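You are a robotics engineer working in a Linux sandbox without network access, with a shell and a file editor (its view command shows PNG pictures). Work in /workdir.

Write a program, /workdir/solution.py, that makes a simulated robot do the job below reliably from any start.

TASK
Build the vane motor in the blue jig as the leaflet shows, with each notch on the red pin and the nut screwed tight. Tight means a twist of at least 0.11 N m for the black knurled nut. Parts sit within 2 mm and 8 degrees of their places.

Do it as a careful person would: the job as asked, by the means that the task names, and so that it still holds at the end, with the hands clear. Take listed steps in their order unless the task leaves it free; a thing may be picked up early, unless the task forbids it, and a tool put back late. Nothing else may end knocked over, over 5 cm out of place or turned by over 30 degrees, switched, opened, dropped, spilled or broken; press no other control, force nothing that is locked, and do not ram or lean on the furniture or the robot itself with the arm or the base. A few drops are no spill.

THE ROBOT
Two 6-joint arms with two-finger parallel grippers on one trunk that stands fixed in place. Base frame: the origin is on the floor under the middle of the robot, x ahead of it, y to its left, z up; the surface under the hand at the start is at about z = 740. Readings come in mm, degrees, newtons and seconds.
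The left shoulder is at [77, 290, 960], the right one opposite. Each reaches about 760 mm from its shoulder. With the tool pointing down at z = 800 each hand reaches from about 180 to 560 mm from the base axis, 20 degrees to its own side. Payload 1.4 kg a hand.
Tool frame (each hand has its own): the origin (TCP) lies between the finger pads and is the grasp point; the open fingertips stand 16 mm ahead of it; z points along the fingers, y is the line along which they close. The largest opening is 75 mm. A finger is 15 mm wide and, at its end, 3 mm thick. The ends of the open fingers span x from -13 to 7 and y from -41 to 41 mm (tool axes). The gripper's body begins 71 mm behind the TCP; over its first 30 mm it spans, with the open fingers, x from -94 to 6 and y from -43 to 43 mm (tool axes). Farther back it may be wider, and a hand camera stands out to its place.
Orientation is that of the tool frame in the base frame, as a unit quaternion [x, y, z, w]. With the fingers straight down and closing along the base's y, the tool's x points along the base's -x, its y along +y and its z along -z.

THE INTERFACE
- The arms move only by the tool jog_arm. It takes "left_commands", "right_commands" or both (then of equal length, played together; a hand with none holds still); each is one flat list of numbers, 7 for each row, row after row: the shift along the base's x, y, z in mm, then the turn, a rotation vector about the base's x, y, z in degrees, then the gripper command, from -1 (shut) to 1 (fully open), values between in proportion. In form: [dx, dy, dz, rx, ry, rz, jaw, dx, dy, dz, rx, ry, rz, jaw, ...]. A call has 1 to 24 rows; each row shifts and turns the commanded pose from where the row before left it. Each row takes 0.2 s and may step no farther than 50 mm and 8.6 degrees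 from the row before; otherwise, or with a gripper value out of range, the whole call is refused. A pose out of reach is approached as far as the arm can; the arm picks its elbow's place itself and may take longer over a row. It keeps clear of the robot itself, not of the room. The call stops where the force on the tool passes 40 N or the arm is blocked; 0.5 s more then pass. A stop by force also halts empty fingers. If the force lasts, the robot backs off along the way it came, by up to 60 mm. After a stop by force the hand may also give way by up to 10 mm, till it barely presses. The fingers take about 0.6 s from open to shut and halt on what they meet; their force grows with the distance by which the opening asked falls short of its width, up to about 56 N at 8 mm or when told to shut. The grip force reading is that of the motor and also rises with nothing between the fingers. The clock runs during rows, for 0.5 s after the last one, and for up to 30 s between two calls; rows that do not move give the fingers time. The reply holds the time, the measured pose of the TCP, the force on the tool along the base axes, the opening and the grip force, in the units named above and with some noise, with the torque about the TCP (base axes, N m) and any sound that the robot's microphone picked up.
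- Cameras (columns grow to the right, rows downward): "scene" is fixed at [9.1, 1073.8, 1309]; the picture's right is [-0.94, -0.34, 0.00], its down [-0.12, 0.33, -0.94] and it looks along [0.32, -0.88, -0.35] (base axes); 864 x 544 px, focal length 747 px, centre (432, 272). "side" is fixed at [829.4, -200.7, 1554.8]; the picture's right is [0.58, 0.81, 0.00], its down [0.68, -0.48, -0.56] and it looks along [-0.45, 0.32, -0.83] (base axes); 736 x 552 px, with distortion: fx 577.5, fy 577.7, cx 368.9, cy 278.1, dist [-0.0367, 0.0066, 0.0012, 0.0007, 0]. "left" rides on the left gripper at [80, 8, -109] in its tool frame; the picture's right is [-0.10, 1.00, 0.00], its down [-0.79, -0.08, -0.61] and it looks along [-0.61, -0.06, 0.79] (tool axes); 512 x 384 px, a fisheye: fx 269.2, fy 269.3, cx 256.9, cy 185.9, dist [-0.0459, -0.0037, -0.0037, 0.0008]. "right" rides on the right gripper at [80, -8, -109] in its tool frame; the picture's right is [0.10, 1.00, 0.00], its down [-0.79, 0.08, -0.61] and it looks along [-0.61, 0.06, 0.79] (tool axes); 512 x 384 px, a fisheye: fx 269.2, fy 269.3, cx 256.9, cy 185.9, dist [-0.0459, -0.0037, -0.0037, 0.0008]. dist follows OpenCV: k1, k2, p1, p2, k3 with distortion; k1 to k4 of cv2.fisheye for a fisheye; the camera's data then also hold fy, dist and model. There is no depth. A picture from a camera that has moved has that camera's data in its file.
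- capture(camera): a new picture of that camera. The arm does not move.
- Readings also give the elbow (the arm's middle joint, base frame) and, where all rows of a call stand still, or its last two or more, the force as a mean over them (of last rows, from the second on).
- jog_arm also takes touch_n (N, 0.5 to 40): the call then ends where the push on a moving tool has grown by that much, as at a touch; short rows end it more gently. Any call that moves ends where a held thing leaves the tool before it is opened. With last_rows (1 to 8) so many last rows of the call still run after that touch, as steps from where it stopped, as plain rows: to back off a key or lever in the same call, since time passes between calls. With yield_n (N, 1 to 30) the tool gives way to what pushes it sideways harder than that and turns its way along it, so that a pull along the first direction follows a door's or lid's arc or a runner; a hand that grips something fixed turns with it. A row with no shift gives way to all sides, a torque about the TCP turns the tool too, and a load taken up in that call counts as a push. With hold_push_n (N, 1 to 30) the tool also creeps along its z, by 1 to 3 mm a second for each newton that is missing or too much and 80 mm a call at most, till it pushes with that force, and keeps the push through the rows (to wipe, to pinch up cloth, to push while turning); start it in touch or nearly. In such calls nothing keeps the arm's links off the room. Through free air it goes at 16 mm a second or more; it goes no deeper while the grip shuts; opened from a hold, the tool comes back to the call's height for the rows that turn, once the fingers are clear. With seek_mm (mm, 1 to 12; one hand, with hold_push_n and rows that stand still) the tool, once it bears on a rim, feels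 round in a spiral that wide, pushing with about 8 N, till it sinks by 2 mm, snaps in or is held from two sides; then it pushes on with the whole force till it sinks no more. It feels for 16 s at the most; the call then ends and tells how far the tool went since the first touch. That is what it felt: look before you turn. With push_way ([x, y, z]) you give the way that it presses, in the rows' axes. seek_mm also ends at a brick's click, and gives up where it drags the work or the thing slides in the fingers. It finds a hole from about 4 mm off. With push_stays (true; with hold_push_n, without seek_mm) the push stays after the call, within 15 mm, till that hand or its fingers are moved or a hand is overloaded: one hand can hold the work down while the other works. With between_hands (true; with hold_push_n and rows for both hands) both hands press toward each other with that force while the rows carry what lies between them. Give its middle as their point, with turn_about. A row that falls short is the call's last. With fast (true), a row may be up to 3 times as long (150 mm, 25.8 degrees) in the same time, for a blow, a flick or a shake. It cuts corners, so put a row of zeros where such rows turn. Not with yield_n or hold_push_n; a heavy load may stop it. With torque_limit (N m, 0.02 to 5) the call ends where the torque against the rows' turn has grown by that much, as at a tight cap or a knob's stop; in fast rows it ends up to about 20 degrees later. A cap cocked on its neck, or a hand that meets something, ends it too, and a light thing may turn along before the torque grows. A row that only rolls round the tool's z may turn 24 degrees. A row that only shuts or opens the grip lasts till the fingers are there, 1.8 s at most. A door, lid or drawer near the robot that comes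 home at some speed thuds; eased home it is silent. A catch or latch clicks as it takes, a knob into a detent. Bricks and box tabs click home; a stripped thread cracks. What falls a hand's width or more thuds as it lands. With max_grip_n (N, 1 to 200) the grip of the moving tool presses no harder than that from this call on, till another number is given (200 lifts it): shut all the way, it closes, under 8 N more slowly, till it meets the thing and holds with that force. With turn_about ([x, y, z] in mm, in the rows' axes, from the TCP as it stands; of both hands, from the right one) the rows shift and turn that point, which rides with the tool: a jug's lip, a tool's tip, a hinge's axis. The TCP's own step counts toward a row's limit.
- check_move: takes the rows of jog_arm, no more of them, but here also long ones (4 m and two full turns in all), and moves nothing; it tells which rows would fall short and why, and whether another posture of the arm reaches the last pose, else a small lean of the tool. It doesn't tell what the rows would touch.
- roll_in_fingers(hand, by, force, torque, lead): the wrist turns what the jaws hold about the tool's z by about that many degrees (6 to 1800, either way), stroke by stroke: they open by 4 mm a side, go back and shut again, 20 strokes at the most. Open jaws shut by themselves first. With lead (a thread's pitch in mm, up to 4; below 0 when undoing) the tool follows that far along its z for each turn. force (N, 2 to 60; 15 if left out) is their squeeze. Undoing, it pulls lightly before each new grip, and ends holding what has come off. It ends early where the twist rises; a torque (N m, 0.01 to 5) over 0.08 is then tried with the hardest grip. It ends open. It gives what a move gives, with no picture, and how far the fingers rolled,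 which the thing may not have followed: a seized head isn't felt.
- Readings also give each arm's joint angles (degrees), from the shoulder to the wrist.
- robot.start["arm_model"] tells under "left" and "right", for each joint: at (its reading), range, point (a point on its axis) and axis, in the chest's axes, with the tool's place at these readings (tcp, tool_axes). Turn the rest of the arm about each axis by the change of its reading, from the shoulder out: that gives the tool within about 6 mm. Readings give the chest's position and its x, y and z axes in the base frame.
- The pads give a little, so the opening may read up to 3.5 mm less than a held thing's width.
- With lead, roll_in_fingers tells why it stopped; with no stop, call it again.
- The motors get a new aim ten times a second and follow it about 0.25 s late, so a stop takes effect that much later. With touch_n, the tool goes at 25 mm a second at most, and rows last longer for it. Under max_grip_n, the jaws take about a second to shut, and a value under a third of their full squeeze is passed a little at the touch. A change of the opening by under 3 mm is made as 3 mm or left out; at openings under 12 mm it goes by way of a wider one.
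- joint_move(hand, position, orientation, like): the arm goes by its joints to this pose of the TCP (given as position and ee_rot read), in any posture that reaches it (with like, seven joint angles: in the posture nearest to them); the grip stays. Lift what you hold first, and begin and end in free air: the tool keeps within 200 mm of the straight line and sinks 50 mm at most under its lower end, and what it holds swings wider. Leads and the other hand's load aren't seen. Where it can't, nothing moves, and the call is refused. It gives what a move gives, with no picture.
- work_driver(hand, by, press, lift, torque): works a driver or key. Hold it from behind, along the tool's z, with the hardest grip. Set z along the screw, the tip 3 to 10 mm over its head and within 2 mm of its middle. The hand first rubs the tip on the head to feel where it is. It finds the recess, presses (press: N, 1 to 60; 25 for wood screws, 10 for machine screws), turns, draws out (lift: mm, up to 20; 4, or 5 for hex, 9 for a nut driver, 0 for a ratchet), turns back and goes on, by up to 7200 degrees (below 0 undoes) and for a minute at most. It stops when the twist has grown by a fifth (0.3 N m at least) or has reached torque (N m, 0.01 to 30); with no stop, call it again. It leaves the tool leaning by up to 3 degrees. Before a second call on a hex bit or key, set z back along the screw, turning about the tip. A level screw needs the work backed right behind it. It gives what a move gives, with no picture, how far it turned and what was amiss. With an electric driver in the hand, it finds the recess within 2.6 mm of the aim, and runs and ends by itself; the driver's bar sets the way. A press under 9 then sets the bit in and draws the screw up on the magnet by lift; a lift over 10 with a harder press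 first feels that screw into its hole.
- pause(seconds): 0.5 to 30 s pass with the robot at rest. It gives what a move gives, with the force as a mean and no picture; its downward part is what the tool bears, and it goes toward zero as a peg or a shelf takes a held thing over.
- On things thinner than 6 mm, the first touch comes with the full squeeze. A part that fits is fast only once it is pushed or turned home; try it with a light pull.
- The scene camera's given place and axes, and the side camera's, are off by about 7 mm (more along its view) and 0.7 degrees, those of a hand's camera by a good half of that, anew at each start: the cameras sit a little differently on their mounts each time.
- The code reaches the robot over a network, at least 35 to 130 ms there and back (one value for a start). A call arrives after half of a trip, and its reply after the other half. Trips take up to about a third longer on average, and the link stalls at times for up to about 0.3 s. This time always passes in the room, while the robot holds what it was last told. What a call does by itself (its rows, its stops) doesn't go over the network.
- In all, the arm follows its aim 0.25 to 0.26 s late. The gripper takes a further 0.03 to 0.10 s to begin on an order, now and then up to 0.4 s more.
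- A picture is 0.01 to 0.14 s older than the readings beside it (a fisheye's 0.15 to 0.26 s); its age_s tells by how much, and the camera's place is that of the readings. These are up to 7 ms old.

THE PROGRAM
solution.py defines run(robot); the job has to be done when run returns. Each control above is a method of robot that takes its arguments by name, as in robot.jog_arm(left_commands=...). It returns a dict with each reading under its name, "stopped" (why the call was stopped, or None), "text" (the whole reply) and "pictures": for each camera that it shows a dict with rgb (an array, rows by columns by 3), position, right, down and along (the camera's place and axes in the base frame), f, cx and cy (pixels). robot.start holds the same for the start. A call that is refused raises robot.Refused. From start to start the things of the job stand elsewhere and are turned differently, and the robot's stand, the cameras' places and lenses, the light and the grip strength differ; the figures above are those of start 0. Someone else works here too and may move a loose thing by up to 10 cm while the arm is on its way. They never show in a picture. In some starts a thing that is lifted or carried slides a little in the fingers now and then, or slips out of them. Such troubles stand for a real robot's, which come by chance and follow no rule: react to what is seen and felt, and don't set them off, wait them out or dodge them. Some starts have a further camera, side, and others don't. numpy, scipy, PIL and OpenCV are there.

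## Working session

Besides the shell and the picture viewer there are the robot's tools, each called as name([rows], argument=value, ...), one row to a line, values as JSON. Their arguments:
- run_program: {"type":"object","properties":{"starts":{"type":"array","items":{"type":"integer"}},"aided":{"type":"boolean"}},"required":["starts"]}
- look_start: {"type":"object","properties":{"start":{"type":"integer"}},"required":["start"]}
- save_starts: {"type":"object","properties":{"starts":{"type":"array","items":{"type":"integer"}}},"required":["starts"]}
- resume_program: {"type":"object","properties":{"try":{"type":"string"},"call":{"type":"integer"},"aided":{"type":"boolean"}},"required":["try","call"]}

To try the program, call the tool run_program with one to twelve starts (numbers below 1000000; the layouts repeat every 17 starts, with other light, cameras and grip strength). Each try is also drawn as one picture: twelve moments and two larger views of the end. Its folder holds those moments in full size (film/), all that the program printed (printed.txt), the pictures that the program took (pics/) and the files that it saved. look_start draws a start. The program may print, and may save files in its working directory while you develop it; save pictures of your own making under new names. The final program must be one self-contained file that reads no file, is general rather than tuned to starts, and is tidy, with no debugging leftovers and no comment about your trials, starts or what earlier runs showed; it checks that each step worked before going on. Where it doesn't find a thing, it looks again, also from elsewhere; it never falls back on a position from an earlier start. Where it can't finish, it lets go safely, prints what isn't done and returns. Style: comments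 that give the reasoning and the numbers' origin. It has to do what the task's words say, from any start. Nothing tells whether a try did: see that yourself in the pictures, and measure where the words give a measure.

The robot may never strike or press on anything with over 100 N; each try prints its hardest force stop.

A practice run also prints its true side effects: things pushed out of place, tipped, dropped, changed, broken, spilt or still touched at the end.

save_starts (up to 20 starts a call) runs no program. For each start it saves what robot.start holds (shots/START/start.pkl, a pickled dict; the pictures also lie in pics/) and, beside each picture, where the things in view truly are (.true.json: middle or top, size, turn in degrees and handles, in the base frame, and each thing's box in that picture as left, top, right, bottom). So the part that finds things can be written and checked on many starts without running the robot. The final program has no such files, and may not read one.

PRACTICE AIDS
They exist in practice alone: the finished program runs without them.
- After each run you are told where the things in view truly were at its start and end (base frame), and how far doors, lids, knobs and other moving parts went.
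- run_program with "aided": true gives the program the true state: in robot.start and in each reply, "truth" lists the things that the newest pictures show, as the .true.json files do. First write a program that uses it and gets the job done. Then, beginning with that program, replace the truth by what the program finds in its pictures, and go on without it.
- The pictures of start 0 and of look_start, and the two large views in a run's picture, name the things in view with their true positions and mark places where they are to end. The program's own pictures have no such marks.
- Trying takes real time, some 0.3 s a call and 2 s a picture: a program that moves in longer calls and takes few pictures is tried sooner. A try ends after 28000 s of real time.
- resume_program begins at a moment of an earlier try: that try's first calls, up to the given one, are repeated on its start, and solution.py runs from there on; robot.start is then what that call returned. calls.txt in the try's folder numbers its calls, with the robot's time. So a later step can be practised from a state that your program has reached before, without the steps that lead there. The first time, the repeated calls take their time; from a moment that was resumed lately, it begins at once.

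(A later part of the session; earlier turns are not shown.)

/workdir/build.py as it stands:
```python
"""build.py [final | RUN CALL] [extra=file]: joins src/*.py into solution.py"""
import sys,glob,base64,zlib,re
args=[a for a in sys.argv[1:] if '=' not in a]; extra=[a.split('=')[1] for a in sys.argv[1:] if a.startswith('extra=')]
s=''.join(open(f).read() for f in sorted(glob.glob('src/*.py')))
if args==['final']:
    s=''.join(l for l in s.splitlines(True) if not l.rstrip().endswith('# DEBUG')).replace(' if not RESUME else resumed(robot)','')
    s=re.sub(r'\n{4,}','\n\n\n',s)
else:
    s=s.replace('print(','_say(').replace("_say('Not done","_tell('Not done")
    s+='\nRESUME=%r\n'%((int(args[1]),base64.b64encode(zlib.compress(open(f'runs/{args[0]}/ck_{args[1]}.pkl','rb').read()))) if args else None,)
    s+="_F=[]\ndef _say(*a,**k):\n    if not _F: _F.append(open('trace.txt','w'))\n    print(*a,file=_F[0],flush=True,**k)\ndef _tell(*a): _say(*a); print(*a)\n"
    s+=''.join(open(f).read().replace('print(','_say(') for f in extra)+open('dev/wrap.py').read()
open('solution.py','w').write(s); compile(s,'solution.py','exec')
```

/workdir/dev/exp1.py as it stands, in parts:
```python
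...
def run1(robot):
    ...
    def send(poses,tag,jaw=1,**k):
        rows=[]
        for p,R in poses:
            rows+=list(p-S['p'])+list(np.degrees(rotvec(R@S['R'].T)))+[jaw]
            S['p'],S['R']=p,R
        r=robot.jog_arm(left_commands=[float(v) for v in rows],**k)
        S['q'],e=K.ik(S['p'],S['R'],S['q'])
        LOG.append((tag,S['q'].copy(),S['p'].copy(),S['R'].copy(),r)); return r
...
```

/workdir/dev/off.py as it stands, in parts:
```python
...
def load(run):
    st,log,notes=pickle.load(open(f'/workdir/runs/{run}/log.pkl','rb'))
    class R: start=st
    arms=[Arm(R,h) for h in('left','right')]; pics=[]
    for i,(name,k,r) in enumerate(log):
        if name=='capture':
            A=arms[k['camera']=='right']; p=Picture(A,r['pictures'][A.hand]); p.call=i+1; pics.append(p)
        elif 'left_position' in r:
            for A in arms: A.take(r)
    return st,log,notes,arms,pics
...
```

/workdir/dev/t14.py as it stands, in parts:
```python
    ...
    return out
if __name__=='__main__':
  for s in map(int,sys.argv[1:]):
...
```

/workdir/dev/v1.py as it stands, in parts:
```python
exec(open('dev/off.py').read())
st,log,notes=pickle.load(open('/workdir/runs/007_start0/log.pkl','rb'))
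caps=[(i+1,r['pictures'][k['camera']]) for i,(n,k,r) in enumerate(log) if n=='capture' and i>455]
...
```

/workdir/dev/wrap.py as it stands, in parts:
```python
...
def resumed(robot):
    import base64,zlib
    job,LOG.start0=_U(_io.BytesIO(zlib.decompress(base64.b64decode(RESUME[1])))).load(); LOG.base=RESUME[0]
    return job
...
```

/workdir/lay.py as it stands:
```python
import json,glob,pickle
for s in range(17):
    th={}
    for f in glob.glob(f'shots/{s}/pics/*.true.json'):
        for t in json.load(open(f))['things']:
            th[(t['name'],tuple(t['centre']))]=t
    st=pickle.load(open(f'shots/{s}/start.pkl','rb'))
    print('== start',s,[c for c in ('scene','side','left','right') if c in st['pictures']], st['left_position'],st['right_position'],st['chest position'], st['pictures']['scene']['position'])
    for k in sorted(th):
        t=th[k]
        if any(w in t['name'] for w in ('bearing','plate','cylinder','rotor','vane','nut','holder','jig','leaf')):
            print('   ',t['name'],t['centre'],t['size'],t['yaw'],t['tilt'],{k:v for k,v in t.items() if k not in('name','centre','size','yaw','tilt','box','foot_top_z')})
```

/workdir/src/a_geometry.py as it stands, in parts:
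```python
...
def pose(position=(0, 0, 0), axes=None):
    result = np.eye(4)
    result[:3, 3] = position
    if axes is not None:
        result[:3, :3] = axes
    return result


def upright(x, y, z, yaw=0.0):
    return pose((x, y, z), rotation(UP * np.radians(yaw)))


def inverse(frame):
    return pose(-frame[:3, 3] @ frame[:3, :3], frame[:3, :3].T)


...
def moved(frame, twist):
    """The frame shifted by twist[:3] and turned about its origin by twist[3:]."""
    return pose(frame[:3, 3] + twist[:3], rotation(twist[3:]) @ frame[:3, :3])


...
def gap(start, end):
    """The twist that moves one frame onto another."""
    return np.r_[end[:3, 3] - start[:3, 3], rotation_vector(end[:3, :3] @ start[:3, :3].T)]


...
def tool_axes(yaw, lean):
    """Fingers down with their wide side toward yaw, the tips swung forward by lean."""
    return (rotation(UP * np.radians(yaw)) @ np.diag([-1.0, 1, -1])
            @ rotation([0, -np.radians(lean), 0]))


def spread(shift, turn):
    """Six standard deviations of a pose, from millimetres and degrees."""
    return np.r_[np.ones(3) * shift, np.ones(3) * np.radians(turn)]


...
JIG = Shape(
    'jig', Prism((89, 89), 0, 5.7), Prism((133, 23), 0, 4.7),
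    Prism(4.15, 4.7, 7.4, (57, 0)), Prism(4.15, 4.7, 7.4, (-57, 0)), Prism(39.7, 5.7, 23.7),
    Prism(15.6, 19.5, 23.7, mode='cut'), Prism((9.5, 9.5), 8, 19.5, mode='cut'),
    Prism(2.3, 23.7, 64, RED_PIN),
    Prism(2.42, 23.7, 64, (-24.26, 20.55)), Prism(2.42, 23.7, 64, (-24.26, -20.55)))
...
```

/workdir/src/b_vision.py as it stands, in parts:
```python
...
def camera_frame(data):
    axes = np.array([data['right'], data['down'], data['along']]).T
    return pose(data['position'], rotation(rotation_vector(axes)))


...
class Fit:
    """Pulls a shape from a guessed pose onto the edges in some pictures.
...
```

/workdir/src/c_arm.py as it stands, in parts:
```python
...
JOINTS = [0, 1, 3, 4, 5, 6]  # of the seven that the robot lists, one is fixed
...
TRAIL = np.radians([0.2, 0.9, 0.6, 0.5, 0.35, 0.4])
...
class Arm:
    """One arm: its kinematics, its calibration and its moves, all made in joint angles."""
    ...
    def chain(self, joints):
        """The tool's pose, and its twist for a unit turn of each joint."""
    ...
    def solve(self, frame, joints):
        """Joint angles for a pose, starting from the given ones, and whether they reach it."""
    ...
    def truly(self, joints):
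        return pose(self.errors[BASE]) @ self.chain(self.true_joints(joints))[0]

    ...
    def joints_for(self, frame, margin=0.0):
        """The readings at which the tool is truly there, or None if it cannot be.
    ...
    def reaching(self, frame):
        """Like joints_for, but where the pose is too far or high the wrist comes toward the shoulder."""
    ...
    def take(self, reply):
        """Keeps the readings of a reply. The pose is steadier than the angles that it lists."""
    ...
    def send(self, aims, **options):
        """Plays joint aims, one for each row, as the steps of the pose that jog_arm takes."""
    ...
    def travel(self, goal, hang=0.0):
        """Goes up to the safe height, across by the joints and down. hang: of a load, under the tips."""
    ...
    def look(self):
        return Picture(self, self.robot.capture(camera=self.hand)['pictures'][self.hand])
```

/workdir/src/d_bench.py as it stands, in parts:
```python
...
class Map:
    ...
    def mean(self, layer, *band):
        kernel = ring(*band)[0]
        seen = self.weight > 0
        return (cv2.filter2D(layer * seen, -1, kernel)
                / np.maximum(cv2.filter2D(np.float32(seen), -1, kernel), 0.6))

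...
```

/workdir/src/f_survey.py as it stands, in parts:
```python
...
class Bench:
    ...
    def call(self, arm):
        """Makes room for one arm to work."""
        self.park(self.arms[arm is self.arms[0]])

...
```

View /workdir/pics/f.png

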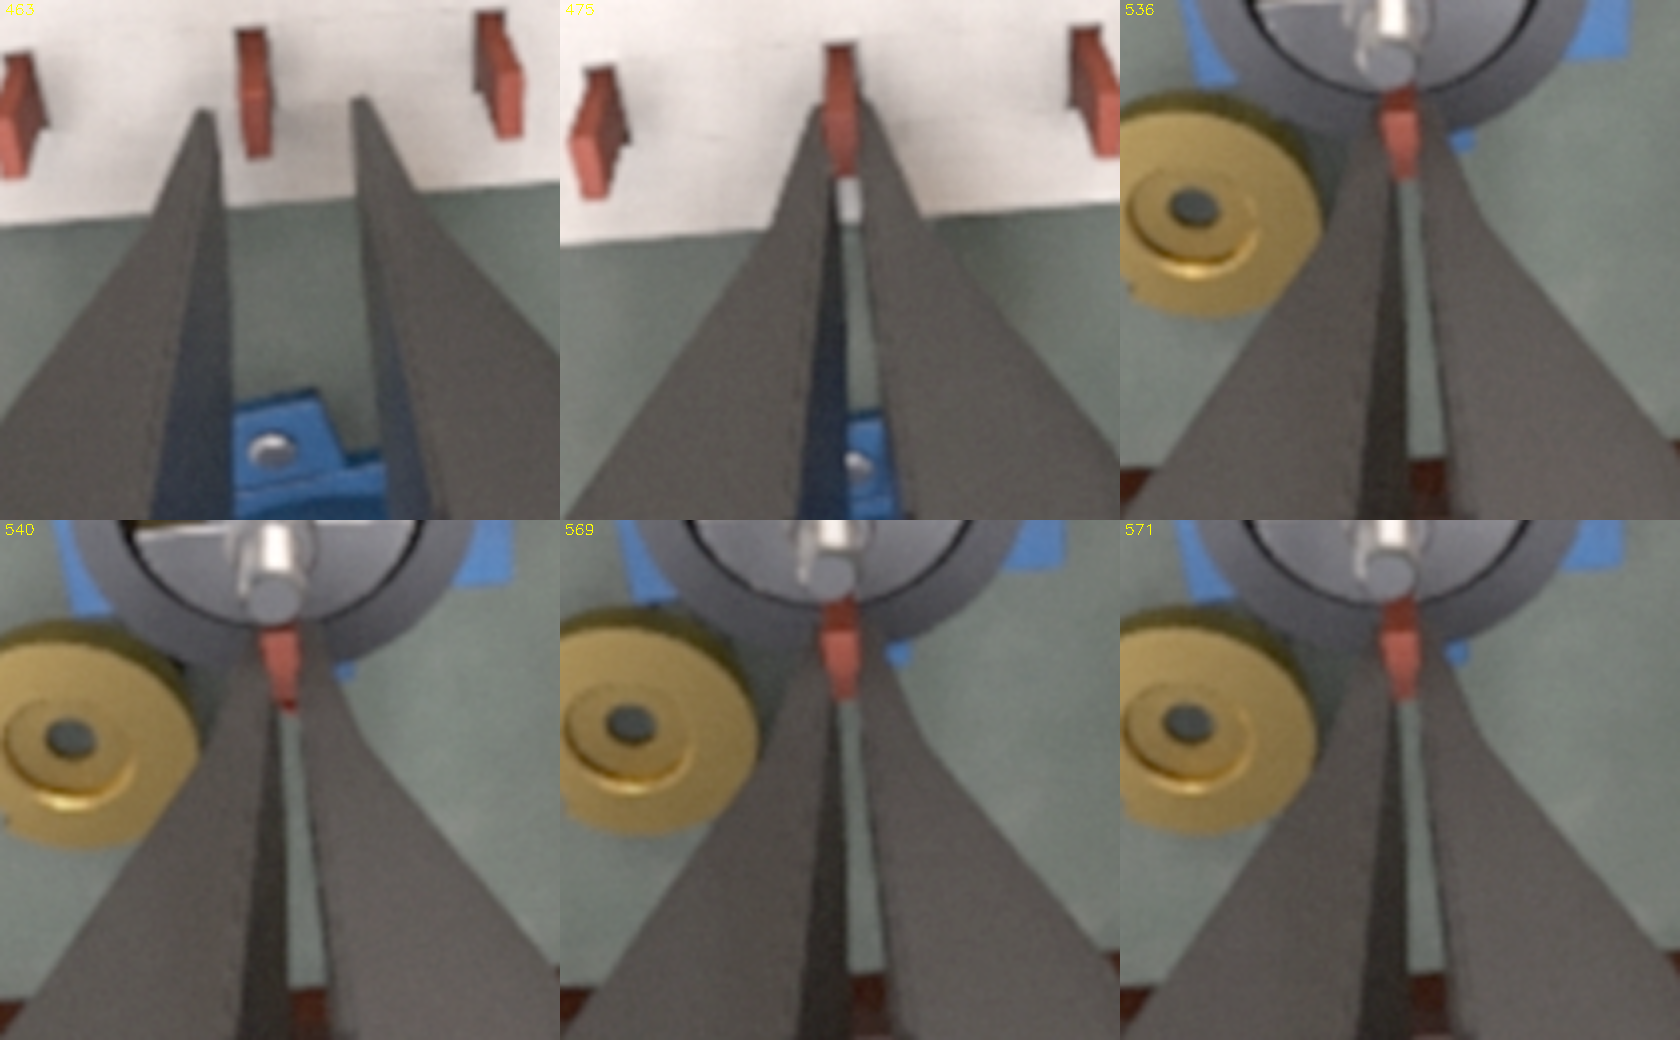

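```bash
cd /workdir && python3 lay.py | sed -n 1,14p | cut -c1-120; python3 -c "import matplotlib; print(matplotlib.__version__)"; cat dev/exp2.py | head -40; cat > dev/p1.py <<'E'
exec(open('dev/off.py').read())
def replay(run):
    """rows of joint aims and the joints after each call"""
    st,log,notes=pickle.load(open(f'/workdir/runs/{run}/log.pkl','rb'))
    class R: start=st
    A=Arm(R,'left'); aim=A.zero.copy(); F=A.chain(aim)[0]; out=[]
    for i,(n,k,r) in enumerate(log):
        if n=='jog_arm' and 'left_commands' in k:
            q0=A.joints.copy(); aims=[aim]
            for row in np.reshape(k['left_commands'],(-1,7)):
                F=moved(F,np.r_[row[:3],np.radians(row[3:6])]); aim=A.solve(F,aim)[0]; aims.append(aim)
            A.take(r); out.append((i+1,q0,np.array(aims),A.joints.copy(),r['clock']))
        elif 'left_position' in r: A.take(r)
    return out
if __name__=='__main__':
    out=replay('007_start0'); pickle.dump(out,open('/tmp/o0.pkl','wb'))
    for c,q0,aims,q1,t in out:
        if 290<c<335 and len(aims)==4: print(c,'peak',np.degrees(aims[1]-q0),'rest',np.degrees(aims[-1]-q0),'moved',np.degrees(q1-q0))
E
python3 dev/p1.py
```

```text
== start 0 ['scene', 'side', 'left', 'right'] [304.8, 138.8, 984.5] [286.7, -169.4, 1008.7] [-0.1, -0.1, 960.1] [   9.1 
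    ball bearing [331.0, -7.0, 744.0] [28.0, 28.0, 8.0] 112.0 0 {}
    ball bearing [503.0, -141.0, 744.0] [28.0, 28.0, 8.0] -51.0 0 {}
    black knurled nut [581.0, -177.0, 748.0] [27.0, 27.0, 16.0] 7.0 0 {}
    bronze end plate [451.0, 224.0, 745.0] [58.0, 58.0, 10.0] -91.0 180 {}
    bronze end plate [552.0, 177.0, 745.0] [58.0, 58.0, 10.0] -141.0 0 {}
    dark motor cylinder [399.0, 74.0, 752.0] [58.0, 58.0, 24.0] 69.0 0 {}
    fibre vane [443.0, -35.0, 755.0] [10.0, 4.0, 23.0] -102.0 0 {}
    fibre vane [477.0, -42.0, 755.0] [10.0, 4.0, 23.0] -102.0 0 {}
    fibre vane [510.0, -49.0, 755.0] [10.0, 4.0, 23.0] -102.0 0 {}
    fibre vane [543.0, -56.0, 755.0] [10.0, 4.0, 23.0] -102.0 0 {}
    nylon parts holder [522.0, -52.0, 756.0] [48.0, 192.0, 33.0] 78.0 0 {}
    slotted rotor [322.0, 137.0, 778.0] [40.0, 40.0, 76.0] -178.0 0 {}
== start 1 ['scene', 'side', 'left', 'right'] [259.4, 465.9, 982.5] [251.3, -102.4, 1006.2] [-0.3, 0.1, 960.0] [ 168.7 -
def run1(robot):
    L=Arm(robot,'left');Rr=Arm(robot,'right')
    def view(A,tgt,yaw,tilt,back,up):
        R=down(yaw)@rot([0,np.radians(-tilt),0])
        p=np.array(tgt,float)+[0,0,up]+back*np.array([np.cos(np.radians(yaw)),np.sin(np.radians(yaw)),0])
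        if not A.ok(p,R): print('skip',tgt,yaw,tilt); return
        A.goto([A.p[0],A.p[1],max(A.p[2],865)]); A.goto([p[0],p[1],max(p[2],865)],R); A.goto(p,R); A.goto(p,R,1); A.cap(); print(len(LOG),tgt,yaw,tilt,A.r['stopped'])
    for yaw,tilt in ((0,0),(-45,0),(-90,0),(45,0),(85,0),(-20,30),(-70,30),(40,30)):
        view(L,[478,112,810],yaw,tilt,25,35)
    for tgt,up in (([451,224,750],35),([399,74,764],35),([322,137,816],32),([331,-7,748],35)):
        for yaw,tilt in ((-10,0),(-80,0),(60,0),(-60,30)):
            if tgt[0]==399 and yaw>-20: up2=70
            else: up2=up
            view(L,tgt,yaw,tilt,30 if tilt==0 else 10,up2)
    view(L,[552,177,750],70,0,0,70);view(L,[552,177,750],-20,25,0,80)
    L.goto([L.p[0],L.p[1],880]);L.goto([330,200,950],down(0))
    for tgt,yaw,tilt in (([503,-141,748],0,0),([503,-141,748],-70,0),([503,-141,748],-10,35),([560,-177,756],-80,0),([560,-177,756],10,35),([460,-38,767],0,10),([460,-38,767],80,0),([460,-38,767],-60,10),([500,-45,767],70,25)):
        view(Rr,tgt,yaw,tilt,20,32)
    Rr.goto([Rr.p[0],Rr.p[1],880])
    # look at the left fingers with the right camera
    L.goto([380,60,900],down(0))
    for jaw in (1,-1):
        L.jaw=jaw; L.goto([380,60,900],down(0),3)
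        R=down(90)@rot([0,np.radians(-45),0]); Rr.goto([400,-60,930],R); Rr.goto(Rr.p); Rr.cap(); L.cap()
    L.goto([380,60,900],down(-90)); L.goto(L.p); Rr.cap()
    for jaw in (-0.9,-0.6,-0.3,0,0.5,1):
        L.jaw=jaw; L.goto(L.p,n=3); L.cap()
    Rr.goto([300,-200,950],down(0))
    for p in ([560,120,900],[560,0,900],[600,100,960]):
        L.goto(p,down(-10)@rot([0,np.radians(-35),0]));L.goto(L.p);L.cap()
291 peak [0.21 0.82 0.6  0.26 1.11 0.14] rest [ 0.12 -0.02  0.07 -0.26  0.1   0.02] moved [ 0.    0.12 -0.22  0.63  0.24 -0.  ]
292 peak [ 0.48  0.94  0.2  -1.66  0.13  0.01] rest [ 0.14 -0.    0.09 -0.61 -0.08  0.01] moved [-0.04 -0.03  0.06 -0.74 -0.08  0.07]
293 peak [0.78 0.77 0.95 1.2  0.6  0.29] rest [ 0.19 -0.    0.18 -0.06  0.02  0.03] moved [-0.04 -0.    0.73  0.35  0.11 -0.04]
294 peak [ 1.23 -1.22 -1.24 -2.48  0.24 -0.67] rest [ 0.28 -0.19 -0.21 -0.78 -0.04 -0.09] moved [ 0.17 -0.18 -0.59 -0.46 -0.06 -0.08]
295 peak [-0.27  1.18  1.04  0.94  0.56  0.84] rest [ 0.1   0.11  0.21 -0.12  0.03  0.13] moved [0.02 0.04 0.12 0.56 0.08 0.17]
296 peak [-0.36  1.11 -0.01 -1.84  0.28 -0.67] rest [ 0.08  0.11  0.07 -0.66 -0.01 -0.1 ] moved [ 0.01  0.1  -0.19 -0.63 -0.07  0.01]
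297 peak [-0.37  0.87  1.06  1.49  0.87  0.27] rest [ 0.07  0.06  0.25 -0.    0.12  0.  ] moved [-0.03 -0.15  0.47  0.25  0.13 -0.03]
298 peak [-0.03  0.8  -0.36 -1.37  0.22 -0.53] rest [ 0.1   0.1   0.01 -0.49  0.01 -0.09] moved [-0.06  0.12 -0.12 -0.67  0.07 -0.22]
299 peak [ 0.78 -0.52  0.77  1.87  0.11  1.44] rest [ 0.19 -0.01  0.15  0.16 -0.01  0.26] moved [ 0.03  0.03  0.21  0.78 -0.03  0.55]
307 peak [-0.89 -1.38 -0.28  0.03 -0.34  0.59] rest [ 0.01 -0.2   0.38 -0.55 -0.07  0.04] moved [-0.2  -0.07  0.04  0.03 -0.   -0.04]
308 peak [ 0.47 -1.35 -0.3  -0.24 -0.92  0.71] rest [ 0.18 -0.21  0.35 -0.58 -0.18  0.09] moved [-0.1  -0.02  0.64 -0.4  -0.12  0.06]
309 peak [ 0.83 -1.71 -0.74 -1.16 -1.14  0.63] rest [ 0.25 -0.37  0.19 -0.63 -0.22  0.08] moved [ 0.2  -0.02 -0.08 -0.15 -0.03  0.2 ]
310 peak [-0.61 -1.71 -0.58  0.12 -0.42 -0.52] rest [ 0.07 -0.41  0.22 -0.45 -0.12 -0.1 ] moved [-0.02  0.02 -0.11  0.35  0.04 -0.02]
311 peak [-0.42 -1.76 -0.7  -1.26 -0.57  0.1 ] rest [ 0.08 -0.47  0.18 -0.69 -0.17 -0.03] moved [ 0.04 -0.01 -0.21  0.31  0.07  0.03]
312 peak [-0.49 -1.72 -0.67 -1.72 -0.57  0.29] rest [ 0.05 -0.5   0.2  -0.84 -0.2  -0.01] moved [-0.14 -0.01 -0.35 -0.05 -0.01  0.02]
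313 peak [ 0.67 -1.55 -0.15 -0.04 -0.84 -0.69] rest [ 0.19 -0.48  0.35 -0.61 -0.25 -0.13] moved [ 0.13 -0.17  0.02  0.22 -0.09 -0.12]
314 peak [-0.47 -1.37 -0.21 -1.27  0.    0.42] rest [ 0.05 -0.43  0.33 -0.8  -0.13  0.02] moved [ 0.04  0.13 -0.24 -0.02  0.19  0.29]
316 peak [ 1.76 -1.43  0.05 -0.27 -1.4  -1.45] rest [ 0.32 -0.49  0.4  -0.69 -0.39 -0.32] moved [ 0.55  0.    0.03  0.04 -0.09 -0.59]
317 peak [-1.59 -1.52 -0.16 -0.83  0.47  1.32] rest [-0.2  -0.53  0.36 -0.75 -0.11  0.21] moved [-0.66  0.09 -0.28 -0.07  0.37  0.48]
318 peak [ 2.57 -1.44  0.63  0.61 -2.51 -1.39] rest [ 0.45 -0.55  0.48 -0.49 -0.67 -0.3 ] moved [ 0.67 -0.12  0.24  0.09 -0.69 -0.46]
319 peak [-2.   -1.46 -0.03 -0.65  1.37  1.06] rest [-0.27 -0.55  0.37 -0.68  0.06  0.15] moved [-0.92  0.   -0.01  0.02  0.56  0.21]
320 peak [ 2.92 -1.45  0.01 -0.64 -2.65 -0.28] rest [ 0.61 -0.56  0.37 -0.69 -0.75 -0.06] moved [ 1.    0.12 -0.27  0.35 -0.67  0.02]
321 peak [-2.46 -1.51 -0.08 -1.41  1.96  0.38] rest [-0.35 -0.62  0.41 -0.85  0.15  0.01] moved [-0.82 -0.15 -0.03 -0.23  0.96  0.08]
322 peak [ 2.85 -0.99  0.68  0.06 -2.69 -0.56] rest [ 0.55 -0.54  0.48 -0.62 -0.78 -0.12] moved [ 0.84  0.09  0.39  0.23 -0.6  -0.07]
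323 peak [-2.15 -1.76 -0.58 -2.41  0.96  1.09] rest [-0.29 -0.7   0.25 -1.06 -0.07  0.14] moved [-0.71 -0.04  0.34 -0.78  0.5   0.52]
324 peak [ 2.34 -1.88 -0.41 -0.24 -2.65 -1.9 ] rest [ 0.41 -0.75  0.23 -0.64 -0.75 -0.44] moved [ 0.58 -0.09  0.1   0.13 -0.6  -0.65]
325 peak [-1.74 -1.87 -0.61 -1.55  0.72  0.99] rest [-0.22 -0.77  0.16 -0.83 -0.13  0.12] moved [-0.58 -0.16 -0.12 -0.3   0.43  0.65]
327 peak [ 2.24 -1.5   0.42  0.62 -2.36 -2.39] rest [ 0.4  -0.67  0.28 -0.44 -0.71 -0.58] moved [ 0.76  0.06 -0.02  0.22 -0.38 -0.88]
328 peak [-2.44 -1.68 -0.18 -0.31  0.83  1.22] rest [-0.34 -0.73  0.24 -0.62 -0.16  0.16] moved [-0.56 -0.13  0.19 -0.1   0.25  0.58]
329 peak [ 1.11 -1.61 -0.21 -0.41 -1.53 -1.2 ] rest [ 0.2  -0.72  0.18 -0.6  -0.56 -0.3 ] moved [ 0.29  0.1  -0.16  0.23 -0.44 -0.43]
330 peak [-1.44 -1.68 -0.34 -1.2   0.64  0.63] rest [-0.16 -0.77  0.19 -0.74 -0.15  0.04] moved [-0.34 -0.23  0.41 -0.44  0.38  0.38]
331 peak [ 1.23 -1.62 -0.27 -0.41 -1.5  -1.1 ] rest [ 0.21 -0.73  0.14 -0.58 -0.55 -0.29] moved [ 0.3   0.26 -0.43  0.21 -0.26 -0.43]
332 peak [-1.12 -1.73 -0.04  0.11  0.12  0.44] rest [-0.11 -0.81  0.22 -0.55 -0.27  0.  ] moved [-0.16 -0.17  0.33  0.16 -0.05  0.25]
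333 peak [-0.24 -1.75 -0.61 -1.81 -0.17 -0.  ] rest [ 0.01 -0.8   0.09 -0.85 -0.29 -0.1 ] moved [-0.1   0.06  0.12 -0.5   0.06  0.06]
334 peak [ 0.6  -1.91 -0.44  0.04 -0.83 -1.04] rest [ 0.11 -0.87  0.07 -0.51 -0.4  -0.26] moved [ 0.19  0.01 -0.09  0.17  0.07 -0.13]Traceback (most recent call last):
  File "<string>", line 1, in <module>
    import matplotlib; print(matplotlib.__version__)
    ^^^^^^^^^^^^^^^^^
ModuleNotFoundError: No module named 'matplotlib'
```

```bash
cd /workdir && cat > dev/p2.py <<'E'
exec(open('dev/off.py').read())
st,log,notes=pickle.load(open('/workdir/runs/007_start0/log.pkl','rb'))
class R: start=st
A=Arm(R,'left'); D=[];L=[];T=[]
for i,(n,k,r) in enumerate(log):
    if n=='capture' and k['camera']=='left':
        F=camera_frame(r['pictures']['left'])@inverse(A.mount); q=A.solve(F,A.joints)[0]
        D.append(np.degrees(q-A.joints)); L.append(np.degrees(q)-np.array(A.reply['left_joint angles'])[JOINTS]); T.append(gap(A.chain(A.joints)[0],F)*[1,1,1,57.3,57.3,57.3])
    elif 'left_position' in r: A.take(r)
np.set_printoptions(precision=3)
for X in (D,L,T): X=np.array(X)[15:]; print(X.mean(0),X.std(0),np.median(np.abs(X-np.median(X,0)),0)*1.48)
print(log[300][2]['left_ee_rot'],log[300][2]['left_position'],log[300][2]['left_joint angles'])
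for i in range(288,300): print(log[i][0],log[i][2].get('clock'),log[i][2].get('left_joint angles'),log[i][2].get('right_joint angles'),log[i][2].get('right_position'),log[i][2].get('right_ee_rot'))
E
python3 dev/p2.py
```

```text
[ 0.117 -0.089  0.145 -0.2    0.093  0.128] [0.044 0.118 0.185 0.148 0.066 0.069] [0.037 0.076 0.129 0.103 0.058 0.075]
[ 0.104 -0.057  0.114 -0.193  0.087  0.11 ] [0.056 0.116 0.164 0.126 0.06  0.056] [0.049 0.048 0.071 0.047 0.049 0.043]
[ 0.052 -0.766  0.08   0.035 -0.171  0.015] [0.277 0.306 0.174 0.074 0.061 0.051] [0.198 0.251 0.151 0.065 0.044 0.064]Traceback (most recent call last):
  File "/workdir/dev/p2.py", line 12, in <module>
    print(log[300][2]['left_ee_rot'],log[300][2]['left_position'],log[300][2]['left_joint angles'])
          ~~~~~~~~~~~^^^^^^^^^^^^^^^
KeyError: 'left_ee_rot'
```

```bash
cd /workdir && cat > dev/x1.py <<'E'

def run(robot):
    job=resumed(robot); B=job.bench; A=job.arms[0]; B.call(A); jig=B.calibration.jig
    rng=np.random.default_rng(1)
    goal=pose(jig[:3,3]+[0,8,108],tool_axes(75,0))
    A.travel(goal); q=A.reaching(goal); r=np.radians
    def loop(kind,shift):
        g=q+shift
        up=np.zeros(6); up[1]=-r(1.0)
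        if kind in 'ABDE':
            sw=r([1,0,1,1,1,1.0])*(1.6 if kind=='D' else 1)
            if kind=='B': sw[[0,2]]=0
            sw[2]*=-1; sw[3]*=-1
            lead=lambda d: TRAIL*np.sign(d)
            top=g+up+lead(up); out=top+sw+lead(sw); back=top-lead(sw); end=g-lead(sw)-lead(up)
            if kind=='D': aims=[out,out,back,back,back,end,end,end]
            elif kind=='E': aims=[out,out,out,(out+end)/2,end,end,end]
            else: aims=[(A.aim+out)/2,out,out,(out+back)/2,back,back,(back+end)/2,end,end,end]
        else:
            amp=r([1.2,3,1.8,2.0,1.8,1.8])
            aims=[g+amp*(-1)**k*(1-k/12) for k in range(13)]+[g]
        A.send(aims)
    for kind in 'ABCDE':
        for k in range(11):
            shift=rng.normal(size=6)*r(0.15)
            if kind=='B': shift[[0,2]]=0
            loop(kind,shift); p=A.look()
            fit=Fit(JIG,jig,[p],spread(3,.7),reach=6); jig=fit.frame
            LOG.notes.append((kind,q+shift,p.joints,A.joints,inverse(fit.frame)@p.tool,A.truly(q+shift)))
E
python3 build.py 007_start0 34 extra=dev/x1.py
```

```text
(no output)
```

resume_program(try="007_start0", call=34, aided=true)

```text
start 0: the program ran to its end; ended at 135 s after 47 calls; force stops 0; side effects: none; picture: runs/008_start0/film.png
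truly, at the start (base frame, mm): ball bearing middle [503.0, -141.0, 744.0], turned -51.0 degrees; bronze end plate middle [451.0, 224.0, 745.0], turned -91.0 degrees; ball bearing middle [331.0, -7.0, 744.0], turned 112.0 degrees; bronze end plate middle [552.0, 177.0, 745.0], turned -141.0 degrees; dark motor cylinder middle [399.0, 74.0, 752.0], turned 69.0 degrees; slotted rotor middle [322.0, 137.0, 778.0], turned -178.0 degrees; fibre vane middle [543.0, -56.0, 755.0], turned -102.0 degrees; fibre vane middle [510.0, -49.0, 755.0], turned -102.0 degrees; fibre vane middle [477.0, -42.0, 755.0], turned -102.0 degrees; fibre vane middle [443.0, -35.0, 755.0], turned -102.0 degrees; black knurled nut middle [581.0, -177.0, 748.0], turned 7.0 degrees; nylon parts holder middle [522.0, -52.0, 756.0], turned 78.0 degrees; yellow-taped bundle middle [185.0, -480.0, 758.0], turned -179.0 degrees; fine P400 sanding disc middle [590.0, 373.0, 761.0], turned 115.0 degrees; red-taped bundle middle [115.0, -480.0, 758.0], turned -180.0 degrees
truly, at the end (base frame, mm): ball bearing middle [503.0, -141.0, 744.0], turned -51.0 degrees; bronze end plate middle [451.0, 224.0, 745.0], turned -91.0 degrees; ball bearing middle [331.0, -7.0, 744.0], turned 112.0 degrees; bronze end plate middle [552.0, 177.0, 745.0], turned -141.0 degrees; dark motor cylinder middle [399.0, 74.0, 752.0], turned 69.0 degrees; slotted rotor middle [322.0, 137.0, 778.0], turned -178.0 degrees; fibre vane middle [543.0, -56.0, 755.0], turned -102.0 degrees; fibre vane middle [510.0, -49.0, 755.0], turned -102.0 degrees; fibre vane middle [477.0, -42.0, 755.0], turned -102.0 degrees; fibre vane middle [443.0, -35.0, 755.0], turned -102.0 degrees; black knurled nut middle [581.0, -177.0, 748.0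], turned 7.0 degrees; nylon parts holder middle [522.0, -52.0, 756.0], turned 78.0 degrees; leaflet middle [738.0, 61.0, 873.0], turned -90.0 degrees; yellow-taped bundle middle [185.0, -480.0, 758.0], turned -179.0 degrees; red-taped bundle middle [115.0, -480.0, 758.0], turned -180.0 degrees; fine P400 sanding disc middle [590.0, 373.0, 761.0], turned 115.0 degrees
truly, parts that move: brown tube carton left bottom flap turns from 90 (shut) to 0 (open) degrees: 0 at the start, 0 to 0 on the way, 0 at the end; brown tube carton left wall turns from 90 (shut) to 0 (open) degrees: 2 at the start, 2 to 2 on the way, 2 at the end
Traceback (most recent call last):
  File "solution.py", line 1388, in run
    try: _run(LOG)
         ~~~~^^^^^
  File "solution.py", line 1351, in run
    loop(kind,shift); p=A.look()
    ~~~~^^^^^^^^^^^^
  File "solution.py", line 1346, in loop
    A.send(aims)
    ~~~~~~^^^^^^
  File "solution.py", line 594, in send
    self.take(self.robot.jog_arm(**{self.hand + '_commands': np.array(rows).tolist()}, **options))
              ~~~~~~~~~~~~~~~~~~^^^^^^^^^^^^^^^^^^^^^^^^^^^^^^^^^^^^^^^^^^^^^^^^^^^^^^^^^^^^^^^^^
  File "solution.py", line 1364, in g
    r=f(**k); s.log.append((name,k,r)); return r
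Refused: row 2 steps farther than a row can; nothing moved
calls 46 cpu 7
```

```bash
cd /workdir && sed -i 's/sw\[2\]\*=-1; sw\[3\]\*=-1/sw[3]*=-1/; s/        A.send(aims)/        A.send(aims,fast=True)/' dev/x1.py && python3 - <<'E'
exec(open('/workdir/dev/off.py').read())
class R: start=pickle.load(open('/workdir/shots/0/start.pkl','rb'))
A=Arm(R,'left'); q=A.joints_for(pose([500,108,848],tool_axes(75,0))); print(np.degrees(q)); print(A.chain(q)[1]*np.array([1/57.3]*3+[1]*3)[:,None]); print(A.pivots)
E
```

```text
[18.31 51.3  60.86 67.83 90.   93.31]
[[-3.35 -1.86 -4.59 -3.98  0.91  0.74]
 [-7.68  0.61  1.52  1.32  2.76 -0.2 ]
 [-0.   -8.   -4.4  -0.04 -0.77 -0.  ]
 [ 0.    0.31  0.31  0.31  0.95  0.  ]
 [ 0.    0.95  0.95  0.95 -0.31 -0.  ]
 [-1.    0.   -0.   -0.    0.    1.  ]]
[[  59.9  299.9  919.2]
 [  77.3  290.1  960.1]
 [ 126.7  262.5 1218. ]
 [ 346.8  139.5 1225.3]
 [ 381.8  119.9 1151.7]
 [ 347.6  139.1 1116. ]]
```

```bash
cd /workdir && sed -i 's/sw\[3\]\*=-1/sw[2]*=-1/' dev/x1.py && python3 build.py 007_start0 34 extra=dev/x1.py
```

```text
(no output)
```

resume_program(try="007_start0", call=34, aided=true)

```text
start 0: the program ran to its end; ended at 229 s after 112 calls; force stops 0; side effects: none; picture: runs/009_start0/film.png
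truly, at the start (base frame, mm): ball bearing middle [503.0, -141.0, 744.0], turned -51.0 degrees; bronze end plate middle [451.0, 224.0, 745.0], turned -91.0 degrees; ball bearing middle [331.0, -7.0, 744.0], turned 112.0 degrees; bronze end plate middle [552.0, 177.0, 745.0], turned -141.0 degrees; dark motor cylinder middle [399.0, 74.0, 752.0], turned 69.0 degrees; slotted rotor middle [322.0, 137.0, 778.0], turned -178.0 degrees; fibre vane middle [543.0, -56.0, 755.0], turned -102.0 degrees; fibre vane middle [510.0, -49.0, 755.0], turned -102.0 degrees; fibre vane middle [477.0, -42.0, 755.0], turned -102.0 degrees; fibre vane middle [443.0, -35.0, 755.0], turned -102.0 degrees; black knurled nut middle [581.0, -177.0, 748.0], turned 7.0 degrees; nylon parts holder middle [522.0, -52.0, 756.0], turned 78.0 degrees; yellow-taped bundle middle [185.0, -480.0, 758.0], turned -179.0 degrees; fine P400 sanding disc middle [590.0, 373.0, 761.0], turned 115.0 degrees; red-taped bundle middle [115.0, -480.0, 758.0], turned -180.0 degrees
truly, at the end (base frame, mm): ball bearing middle [503.0, -141.0, 744.0], turned -51.0 degrees; bronze end plate middle [451.0, 224.0, 745.0], turned -91.0 degrees; ball bearing middle [331.0, -7.0, 744.0], turned 112.0 degrees; bronze end plate middle [552.0, 177.0, 745.0], turned -141.0 degrees; dark motor cylinder middle [399.0, 74.0, 752.0], turned 69.0 degrees; slotted rotor middle [322.0, 137.0, 778.0], turned -178.0 degrees; fibre vane middle [543.0, -56.0, 755.0], turned -102.0 degrees; fibre vane middle [510.0, -49.0, 755.0], turned -102.0 degrees; fibre vane middle [477.0, -42.0, 755.0], turned -102.0 degrees; fibre vane middle [443.0, -35.0, 755.0], turned -102.0 degrees; black knurled nut middle [581.0, -177.0, 748.0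], turned 7.0 degrees; nylon parts holder middle [522.0, -52.0, 756.0], turned 78.0 degrees; leaflet middle [738.0, 61.0, 873.0], turned -90.0 degrees; yellow-taped bundle middle [185.0, -480.0, 758.0], turned -179.0 degrees; red-taped bundle middle [115.0, -480.0, 758.0], turned -180.0 degrees; fine P400 sanding disc middle [590.0, 373.0, 761.0], turned 115.0 degrees
truly, parts that move: brown tube carton left bottom flap turns from 90 (shut) to 0 (open) degrees: 0 at the start, 0 to 0 on the way, 0 at the end
calls 112 cpu 17
```

```bash
cd /workdir; cat > dev/p3.py <<'E'
exec(open('dev/off.py').read())
st,log,notes=pickle.load(open(f'/workdir/runs/{sys.argv[1]}/log.pkl','rb'))
for kind in sorted(set(n[0] for n in notes)):
    N=[n for n in notes if n[0]==kind][1:]
    J=np.degrees([n[2]-n[1] for n in N]); print(kind,'joint mean',J.mean(0),'sd',J.std(0))
    jig=upright(490,103,740,90)
    P=np.array([gap(n[5]@pose((0,0,25)),jig@n[4]@pose((0,0,25)))*[1,1,1,57.3,57.3,57.3] for n in N]); print('   true sd',P.std(0))
E
python3 dev/p3.py 009_start0
```

```text
A joint mean [-0.   -0.29  0.71 -0.6  -0.06 -0.07] sd [0.07 0.35 0.35 0.32 0.06 0.09]
   true sd [1.07 0.63 1.89 0.09 0.37 0.07]
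B joint mean [ 0.13 -0.28  0.48 -0.6  -0.   -0.  ] sd [0.09 0.19 0.22 0.18 0.1  0.12]
   true sd [1.09 0.33 1.96 0.11 0.29 0.11]
C joint mean [ 0.21 -0.12  0.26 -0.09  0.25  0.22] sd [0.12 0.44 0.44 0.33 0.06 0.21]
   true sd [1.45 1.5  3.2  0.17 0.37 0.17]
D joint mean [ 0.24 -0.3   0.59 -0.49  0.04  0.19] sd [0.16 0.21 0.51 0.33 0.05 0.22]
   true sd [1.   1.5  1.75 0.08 0.13 0.17]
E joint mean [ 0.32 -0.18  0.48 -0.51  0.2   0.27] sd [0.14 0.21 0.68 0.48 0.08 0.17]
   true sd [1.21 1.15 1.85 0.06 0.13 0.08]
```

```bash
cd /workdir && cat >> dev/p3.py <<'E'
q0=np.mean([n[1] for n in notes],0)
for n in notes:
    if n[0] in sys.argv[2]: print(n[0],np.degrees(n[1]-q0),np.degrees(n[2]-q0),np.degrees(n[3]-n[2]))
E
python3 dev/p3.py 009_start0 ABE | tail -33; sed -n 40,48p runs/009_start0/calls.txt
```

```text
A [ 0.08  0.15  0.1  -0.23  0.13  0.09] [-0.07  0.13  0.84 -0.78  0.01 -0.08] [-0.13  0.06 -0.05  0.08 -0.14 -0.12]
A [-0.06  0.12  0.1   0.01  0.    0.1 ] [-0.18 -0.05  0.65 -0.28 -0.03 -0.06] [-0.11  0.2  -0.35  0.37 -0.07 -0.14]
A [-0.09  0.   -0.02  0.06  0.   -0.02] [-0.07 -0.62  0.9  -0.72 -0.09  0.04] [-0.13  0.26 -0.45  0.4  -0.11 -0.14]
A [-0.09 -0.01  0.05 -0.07  0.19  0.17] [-0.09 -0.76  0.98 -0.8   0.3   0.08] [-0.12  0.07 -0.17  0.28 -0.06 -0.14]
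A [-0.38 -0.26  0.02 -0.09  0.03  0.06] [-0.36  0.21  0.46 -0.14 -0.04 -0.1 ] [-0.12  0.08 -0.08  0.16 -0.09 -0.13]
A [ 0.34 -0.14 -0.01  0.28  0.1   0.12] [ 0.32 -0.29  0.17  0.01  0.06  0.06] [-0.12  0.12 -0.19  0.24 -0.06 -0.19]
A [-0.05 -0.22  0.07 -0.01 -0.19 -0.08] [ 0.09 -0.08  0.18 -0.31 -0.27  0.01] [-0.1   0.1  -0.19  0.23  0.04 -0.18]
A [ 0.01 -0.11  0.03 -0.02  0.   -0.05] [ 0.04 -0.64  1.08 -0.87 -0.09 -0.21] [-0.14  0.26 -0.38  0.33 -0.12 -0.22]
A [ 0.11  0.16  0.1  -0.15  0.11 -0.05] [ 0.03 -0.17  0.9  -1.05 -0.01 -0.15] [-0.09  0.12 -0.24  0.23 -0.03 -0.08]
A [ 0.16 -0.13  0.18 -0.03 -0.19 -0.02] [ 0.17 -0.59  1.35 -0.81 -0.23 -0.01] [-0.1   0.15 -0.25  0.24 -0.03 -0.08]
A [ 0.03  0.07 -0.1  -0.2   0.03 -0.05] [ 0.   -0.38  0.86 -1.21 -0.05 -0.18] [-0.1   0.07 -0.09  0.13 -0.01 -0.17]
B [ 0.02  0.14  0.05  0.01  0.18 -0.02] [ 0.15 -0.06  0.47 -0.61  0.3   0.07] [-0.12  0.13 -0.23  0.24 -0.12 -0.21]
B [ 0.02  0.14  0.05  0.1  -0.05 -0.2 ] [ 0.06 -0.02  0.48 -0.32 -0.19 -0.35] [-0.16  0.14 -0.2   0.23 -0.2  -0.16]
B [ 0.02 -0.04  0.05 -0.   -0.25 -0.16] [ 0.13 -0.59  0.3  -0.44 -0.23 -0.16] [-0.09  0.22 -0.31  0.26 -0.07 -0.11]
B [ 0.02  0.13  0.05 -0.03  0.07  0.09] [ 0.13  0.19  0.26 -0.5  -0.11 -0.01] [-0.14  0.11 -0.12  0.16 -0.15 -0.15]
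B [ 0.02  0.07  0.05 -0.07  0.16 -0.32] [ 0.17 -0.16  0.28 -0.49  0.17 -0.38] [-0.09  0.2  -0.31  0.31 -0.05 -0.11]
B [ 0.02  0.03  0.05  0.02 -0.1   0.15] [ 0.13 -0.58  0.36 -0.67 -0.04  0.11] [-0.11  0.11 -0.15  0.16  0.03 -0.09]
B [ 0.02  0.13  0.05  0.03 -0.13 -0.2 ] [ 0.01 -0.11  0.88 -0.8  -0.18 -0.37] [-0.1   0.26 -0.46  0.42 -0.03 -0.13]
B [ 0.02  0.01  0.05 -0.01 -0.03  0.15] [ 0.21 -0.38  0.6  -0.39 -0.02  0.24] [-0.12  0.06 -0.07  0.14 -0.04 -0.16]
B [ 0.02  0.03  0.05  0.04 -0.16  0.12] [ 0.33 -0.33  0.57 -0.81  0.04  0.31] [-0.14  0.14 -0.17  0.15 -0.11 -0.13]
B [ 0.02 -0.2   0.05  0.06  0.38 -0.13] [ 0.14 -0.42  0.66 -0.69  0.41 -0.03] [-0.1   0.1  -0.2   0.25 -0.1  -0.1 ]
B [ 0.02  0.12  0.05 -0.11 -0.05  0.1 ] [ 0.25 -0.03  0.88 -0.88 -0.05  0.25] [-0.12  0.16 -0.27  0.25 -0.05 -0.12]
E [ 0.03 -0.18  0.05 -0.04  0.13 -0.11] [ 0.02  0.1   0.25 -0.56  0.42 -0.07] [-0.11  0.19 -0.34  0.31 -0.08 -0.19]
E [-0.07  0.08 -0.32  0.44 -0.11 -0.09] [ 0.15  0.29 -1.27  0.85  0.11 -0.03] [-0.14  0.19 -0.32  0.32 -0.12 -0.12]
E [ 0.15  0.02 -0.22  0.06  0.13 -0.04] [ 0.3   0.12 -0.45  0.02  0.32 -0.01] [-0.13  0.09 -0.19  0.27 -0.04 -0.15]
E [-0.02  0.1  -0.09  0.04  0.03 -0.08] [ 0.08 -0.09  0.27 -0.18  0.19 -0.04] [-0.16  0.11 -0.19  0.24 -0.14 -0.2 ]
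E [-0.19 -0.01 -0.08  0.12  0.02  0.14] [ 0.33 -0.32  0.8  -0.6   0.11  0.47] [-0.14  0.16 -0.31  0.33 -0.1  -0.19]
E [ 0.04  0.07 -0.07  0.07  0.27 -0.02] [ 0.5  -0.36  1.59 -1.4   0.52  0.53] [-0.14  0.1  -0.16  0.18 -0.16 -0.18]
E [-0.07  0.   -0.02 -0.13  0.02 -0.02] [ 0.34 -0.5   0.8  -0.84  0.29  0.35] [-0.09  0.13 -0.24  0.26 -0.04 -0.11]
E [ 0.24  0.03  0.1   0.11 -0.05  0.24] [ 0.67 -0.02  0.44 -0.32  0.05  0.64] [-0.11  0.1  -0.12  0.14 -0.06 -0.08]
E [-0.07 -0.09 -0.01 -0.05 -0.21  0.02] [ 0.14 -0.21  1.03 -0.89  0.13  0.2 ] [-0.14  0.09 -0.15  0.19 -0.13 -0.11]
E [-0.23  0.24  0.04 -0.13 -0.14 -0.04] [ 0.09 -0.05  0.5  -0.79  0.09  0.23] [-0.17  0.14 -0.25  0.26 -0.13 -0.21]
E [-0.01 -0.13 -0.09 -0.06 -0.08  0.16] [ 0.42 -0.33  0.33 -0.51  0.08  0.59] [-0.16  0.1  -0.14  0.19 -0.07 -0.18]
40 75.4 s capture
41 78.3 s jog_arm
42 78.3 s capture
43 81.3 s jog_arm
44 81.3 s capture
45 84.2 s jog_arm
46 84.2 s capture
47 87.1 s jog_arm
48 87.2 s capture
```

```bash
cd /workdir && cat > dev/p4.py <<'E'
__name__='x'
exec(open('dev/p1.py').read())
st,log,notes=pickle.load(open('/workdir/runs/007_start0/log.pkl','rb'))
out=pickle.load(open('/tmp/o0.pkl','rb'))
class R: start=st
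A=Arm(R,'left'); X=[];Y=[];Q=[]
for c,q0,aims,q1,t in out:
    r=log[c-1][2]; q=np.radians(r['left_joint angles'])[JOINTS]
    tau=-A.chain(q)[1].T@np.r_[r['left_ft_force'],np.array(r['left_ft_torque'])*1000]/1000
    X.append(np.degrees(aims[-1]-q)); Y.append(tau); Q.append(c)
X=np.array(X);Y=np.array(Y);Q=np.array(Q)
for j in range(6):
    M=np.c_[X[:,j],np.ones(len(X))]; k=np.linalg.lstsq(M,Y[:,j],rcond=None)[0]; res=Y[:,j]-M@k
    print(j,'Nm/rad %.1f'%(k[0]*57.3),'offset deg %.2f'%(-k[1]/k[0]),'res Nm %.3f deg %.2f'%(res.std(),res.std()/k[0]),'sd x %.2f'%X[:,j].std(),'tau range',np.percentile(Y[:,j],[2,50,98]))
for i in range(235,262): print(Q[i],X[i],Y[i])
E
python3 dev/p4.py
```

```text
0 Nm/rad 43.0 offset deg 0.06 res Nm 0.299 deg 0.40 sd x 0.22 tau range [-0.9  -0.02  0.61]
1 Nm/rad 54.5 offset deg 0.25 res Nm 0.686 deg 0.72 sd x 0.88 tau range [-1.74 -0.37  3.32]
2 Nm/rad 29.7 offset deg 0.36 res Nm 1.056 deg 2.04 sd x 0.51 tau range [-2.1  -0.21  2.47]
3 Nm/rad 22.4 offset deg -0.41 res Nm 0.679 deg 1.74 sd x 0.45 tau range [-1.38 -0.01  1.36]
4 Nm/rad 9.9 offset deg 0.08 res Nm 0.098 deg 0.57 sd x 0.90 tau range [-0.26 -0.04  0.67]
5 Nm/rad 2.2 offset deg -0.12 res Nm 0.128 deg 3.26 sd x 0.23 tau range [-0.25  0.    0.25]
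312 [ 0.25 -0.38  0.37 -0.7  -0.18 -0.01] [ 0.09 -0.14  0.9   1.08  0.   -0.22]
313 [ 0.05 -0.37  0.46 -0.93 -0.25 -0.02] [ 0.1  -1.45 -1.41 -0.7  -0.18  0.19]
314 [ 0.05 -0.48  0.56 -0.8  -0.32 -0.28] [ 0.05 -0.21  0.3   0.46  0.01 -0.08]
316 [-0.25 -0.41  0.29 -0.71 -0.39  0.06] [-0.36 -1.14 -1.06 -0.47 -0.01  0.1 ]
317 [ 0.48 -0.45  0.48 -0.53 -0.5  -0.2 ] [ 0.17 -0.46 -0.15  0.11 -0.12 -0.02]
318 [-0.22 -0.38  0.22 -0.55  0.01  0.17] [-0.68 -1.18 -1.38 -0.83  0.11  0.18]
319 [ 0.62 -0.5   0.36 -0.65 -0.55 -0.14] [ 0.02 -1.35 -1.23 -0.54 -0.17  0.1 ]
320 [-0.42 -0.52  0.44 -0.83 -0.1  -0.04] [-0.56 -1.36 -1.13 -0.43  0.05  0.08]
321 [ 0.42 -0.45  0.42 -0.64 -0.78 -0.04] [ 0.25 -0.26  0.72  0.95 -0.13 -0.25]
322 [-0.3  -0.52 -0.04 -0.74 -0.25 -0.1 ] [-0.29 -0.7   0.16  0.61  0.08 -0.16]
323 [ 0.39 -0.58 -0.18 -0.25 -0.64 -0.41] [ 0.37 -0.09  0.98  1.12 -0.1  -0.23]
324 [-0.21 -0.69  0.14 -0.81 -0.12  0.24] [-0.31  0.05  1.75  1.89  0.22 -0.38]
325 [ 0.34 -0.59  0.36 -0.67 -0.51 -0.45] [-0.27 -1.7  -2.06 -1.22 -0.1   0.23]
327 [-0.42 -0.66  0.17 -0.68 -0.25  0.2 ] [-0.61 -0.72  0.28  0.72  0.15 -0.08]
328 [ 0.21 -0.66  0.21 -0.64 -0.38 -0.33] [ 0.47 -0.29  0.87  1.14 -0.17 -0.19]
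329 [-0.12 -0.77  0.24 -0.73 -0.13  0.08] [-0.32 -1.22 -0.88 -0.25 -0.01  0.06]
330 [ 0.11 -0.62 -0.01 -0.43 -0.56 -0.31] [ 0.37 -0.17  1.07  1.27 -0.1  -0.27]
331 [-0.05 -0.81  0.25 -0.62 -0.19  0.05] [ 0.13 -0.39  0.81  1.1  -0.05 -0.22]
332 [ 0.02 -0.63  0.01 -0.78 -0.27 -0.29] [ 0.2  -1.4  -0.96 -0.24 -0.2   0.04]
333 [ 0.18 -0.79 -0.09 -0.33 -0.24 -0.14] [-0.22 -1.14 -0.95 -0.35 -0.07  0.07]
334 [-0.12 -0.81  0.01 -0.59 -0.39 -0.05] [-0.04 -1.05 -0.68 -0.12 -0.06 -0.04]
335 [ 0.11 -0.83 -0.08 -0.41 -0.39 -0.14] [ 0.15 -1.33 -1.49 -0.82 -0.23  0.15]
336 [ 0.09 -0.77 -0.05 -0.46 -0.31 -0.08] [ 0.04 -1.41 -1.07 -0.33 -0.15  0.03]
338 [ 0.37 -0.94  0.69 -1.04 -0.82 -0.02] [-0.82 -1.83 -2.03 -1.14  0.08  0.17]
339 [-0.2  -0.75  0.3  -0.87  0.04 -0.04] [-0.03 -1.4  -0.88 -0.15 -0.07  0.01]
340 [ 0.23 -0.73  0.48 -1.33 -0.77 -0.23] [ 0.36 -1.96 -1.9  -0.92 -0.33  0.17]
341 [-0.26 -0.63  0.17 -0.67 -0.31 -0.06] [-0.56 -1.73 -1.53 -0.62  0.03  0.14]
```

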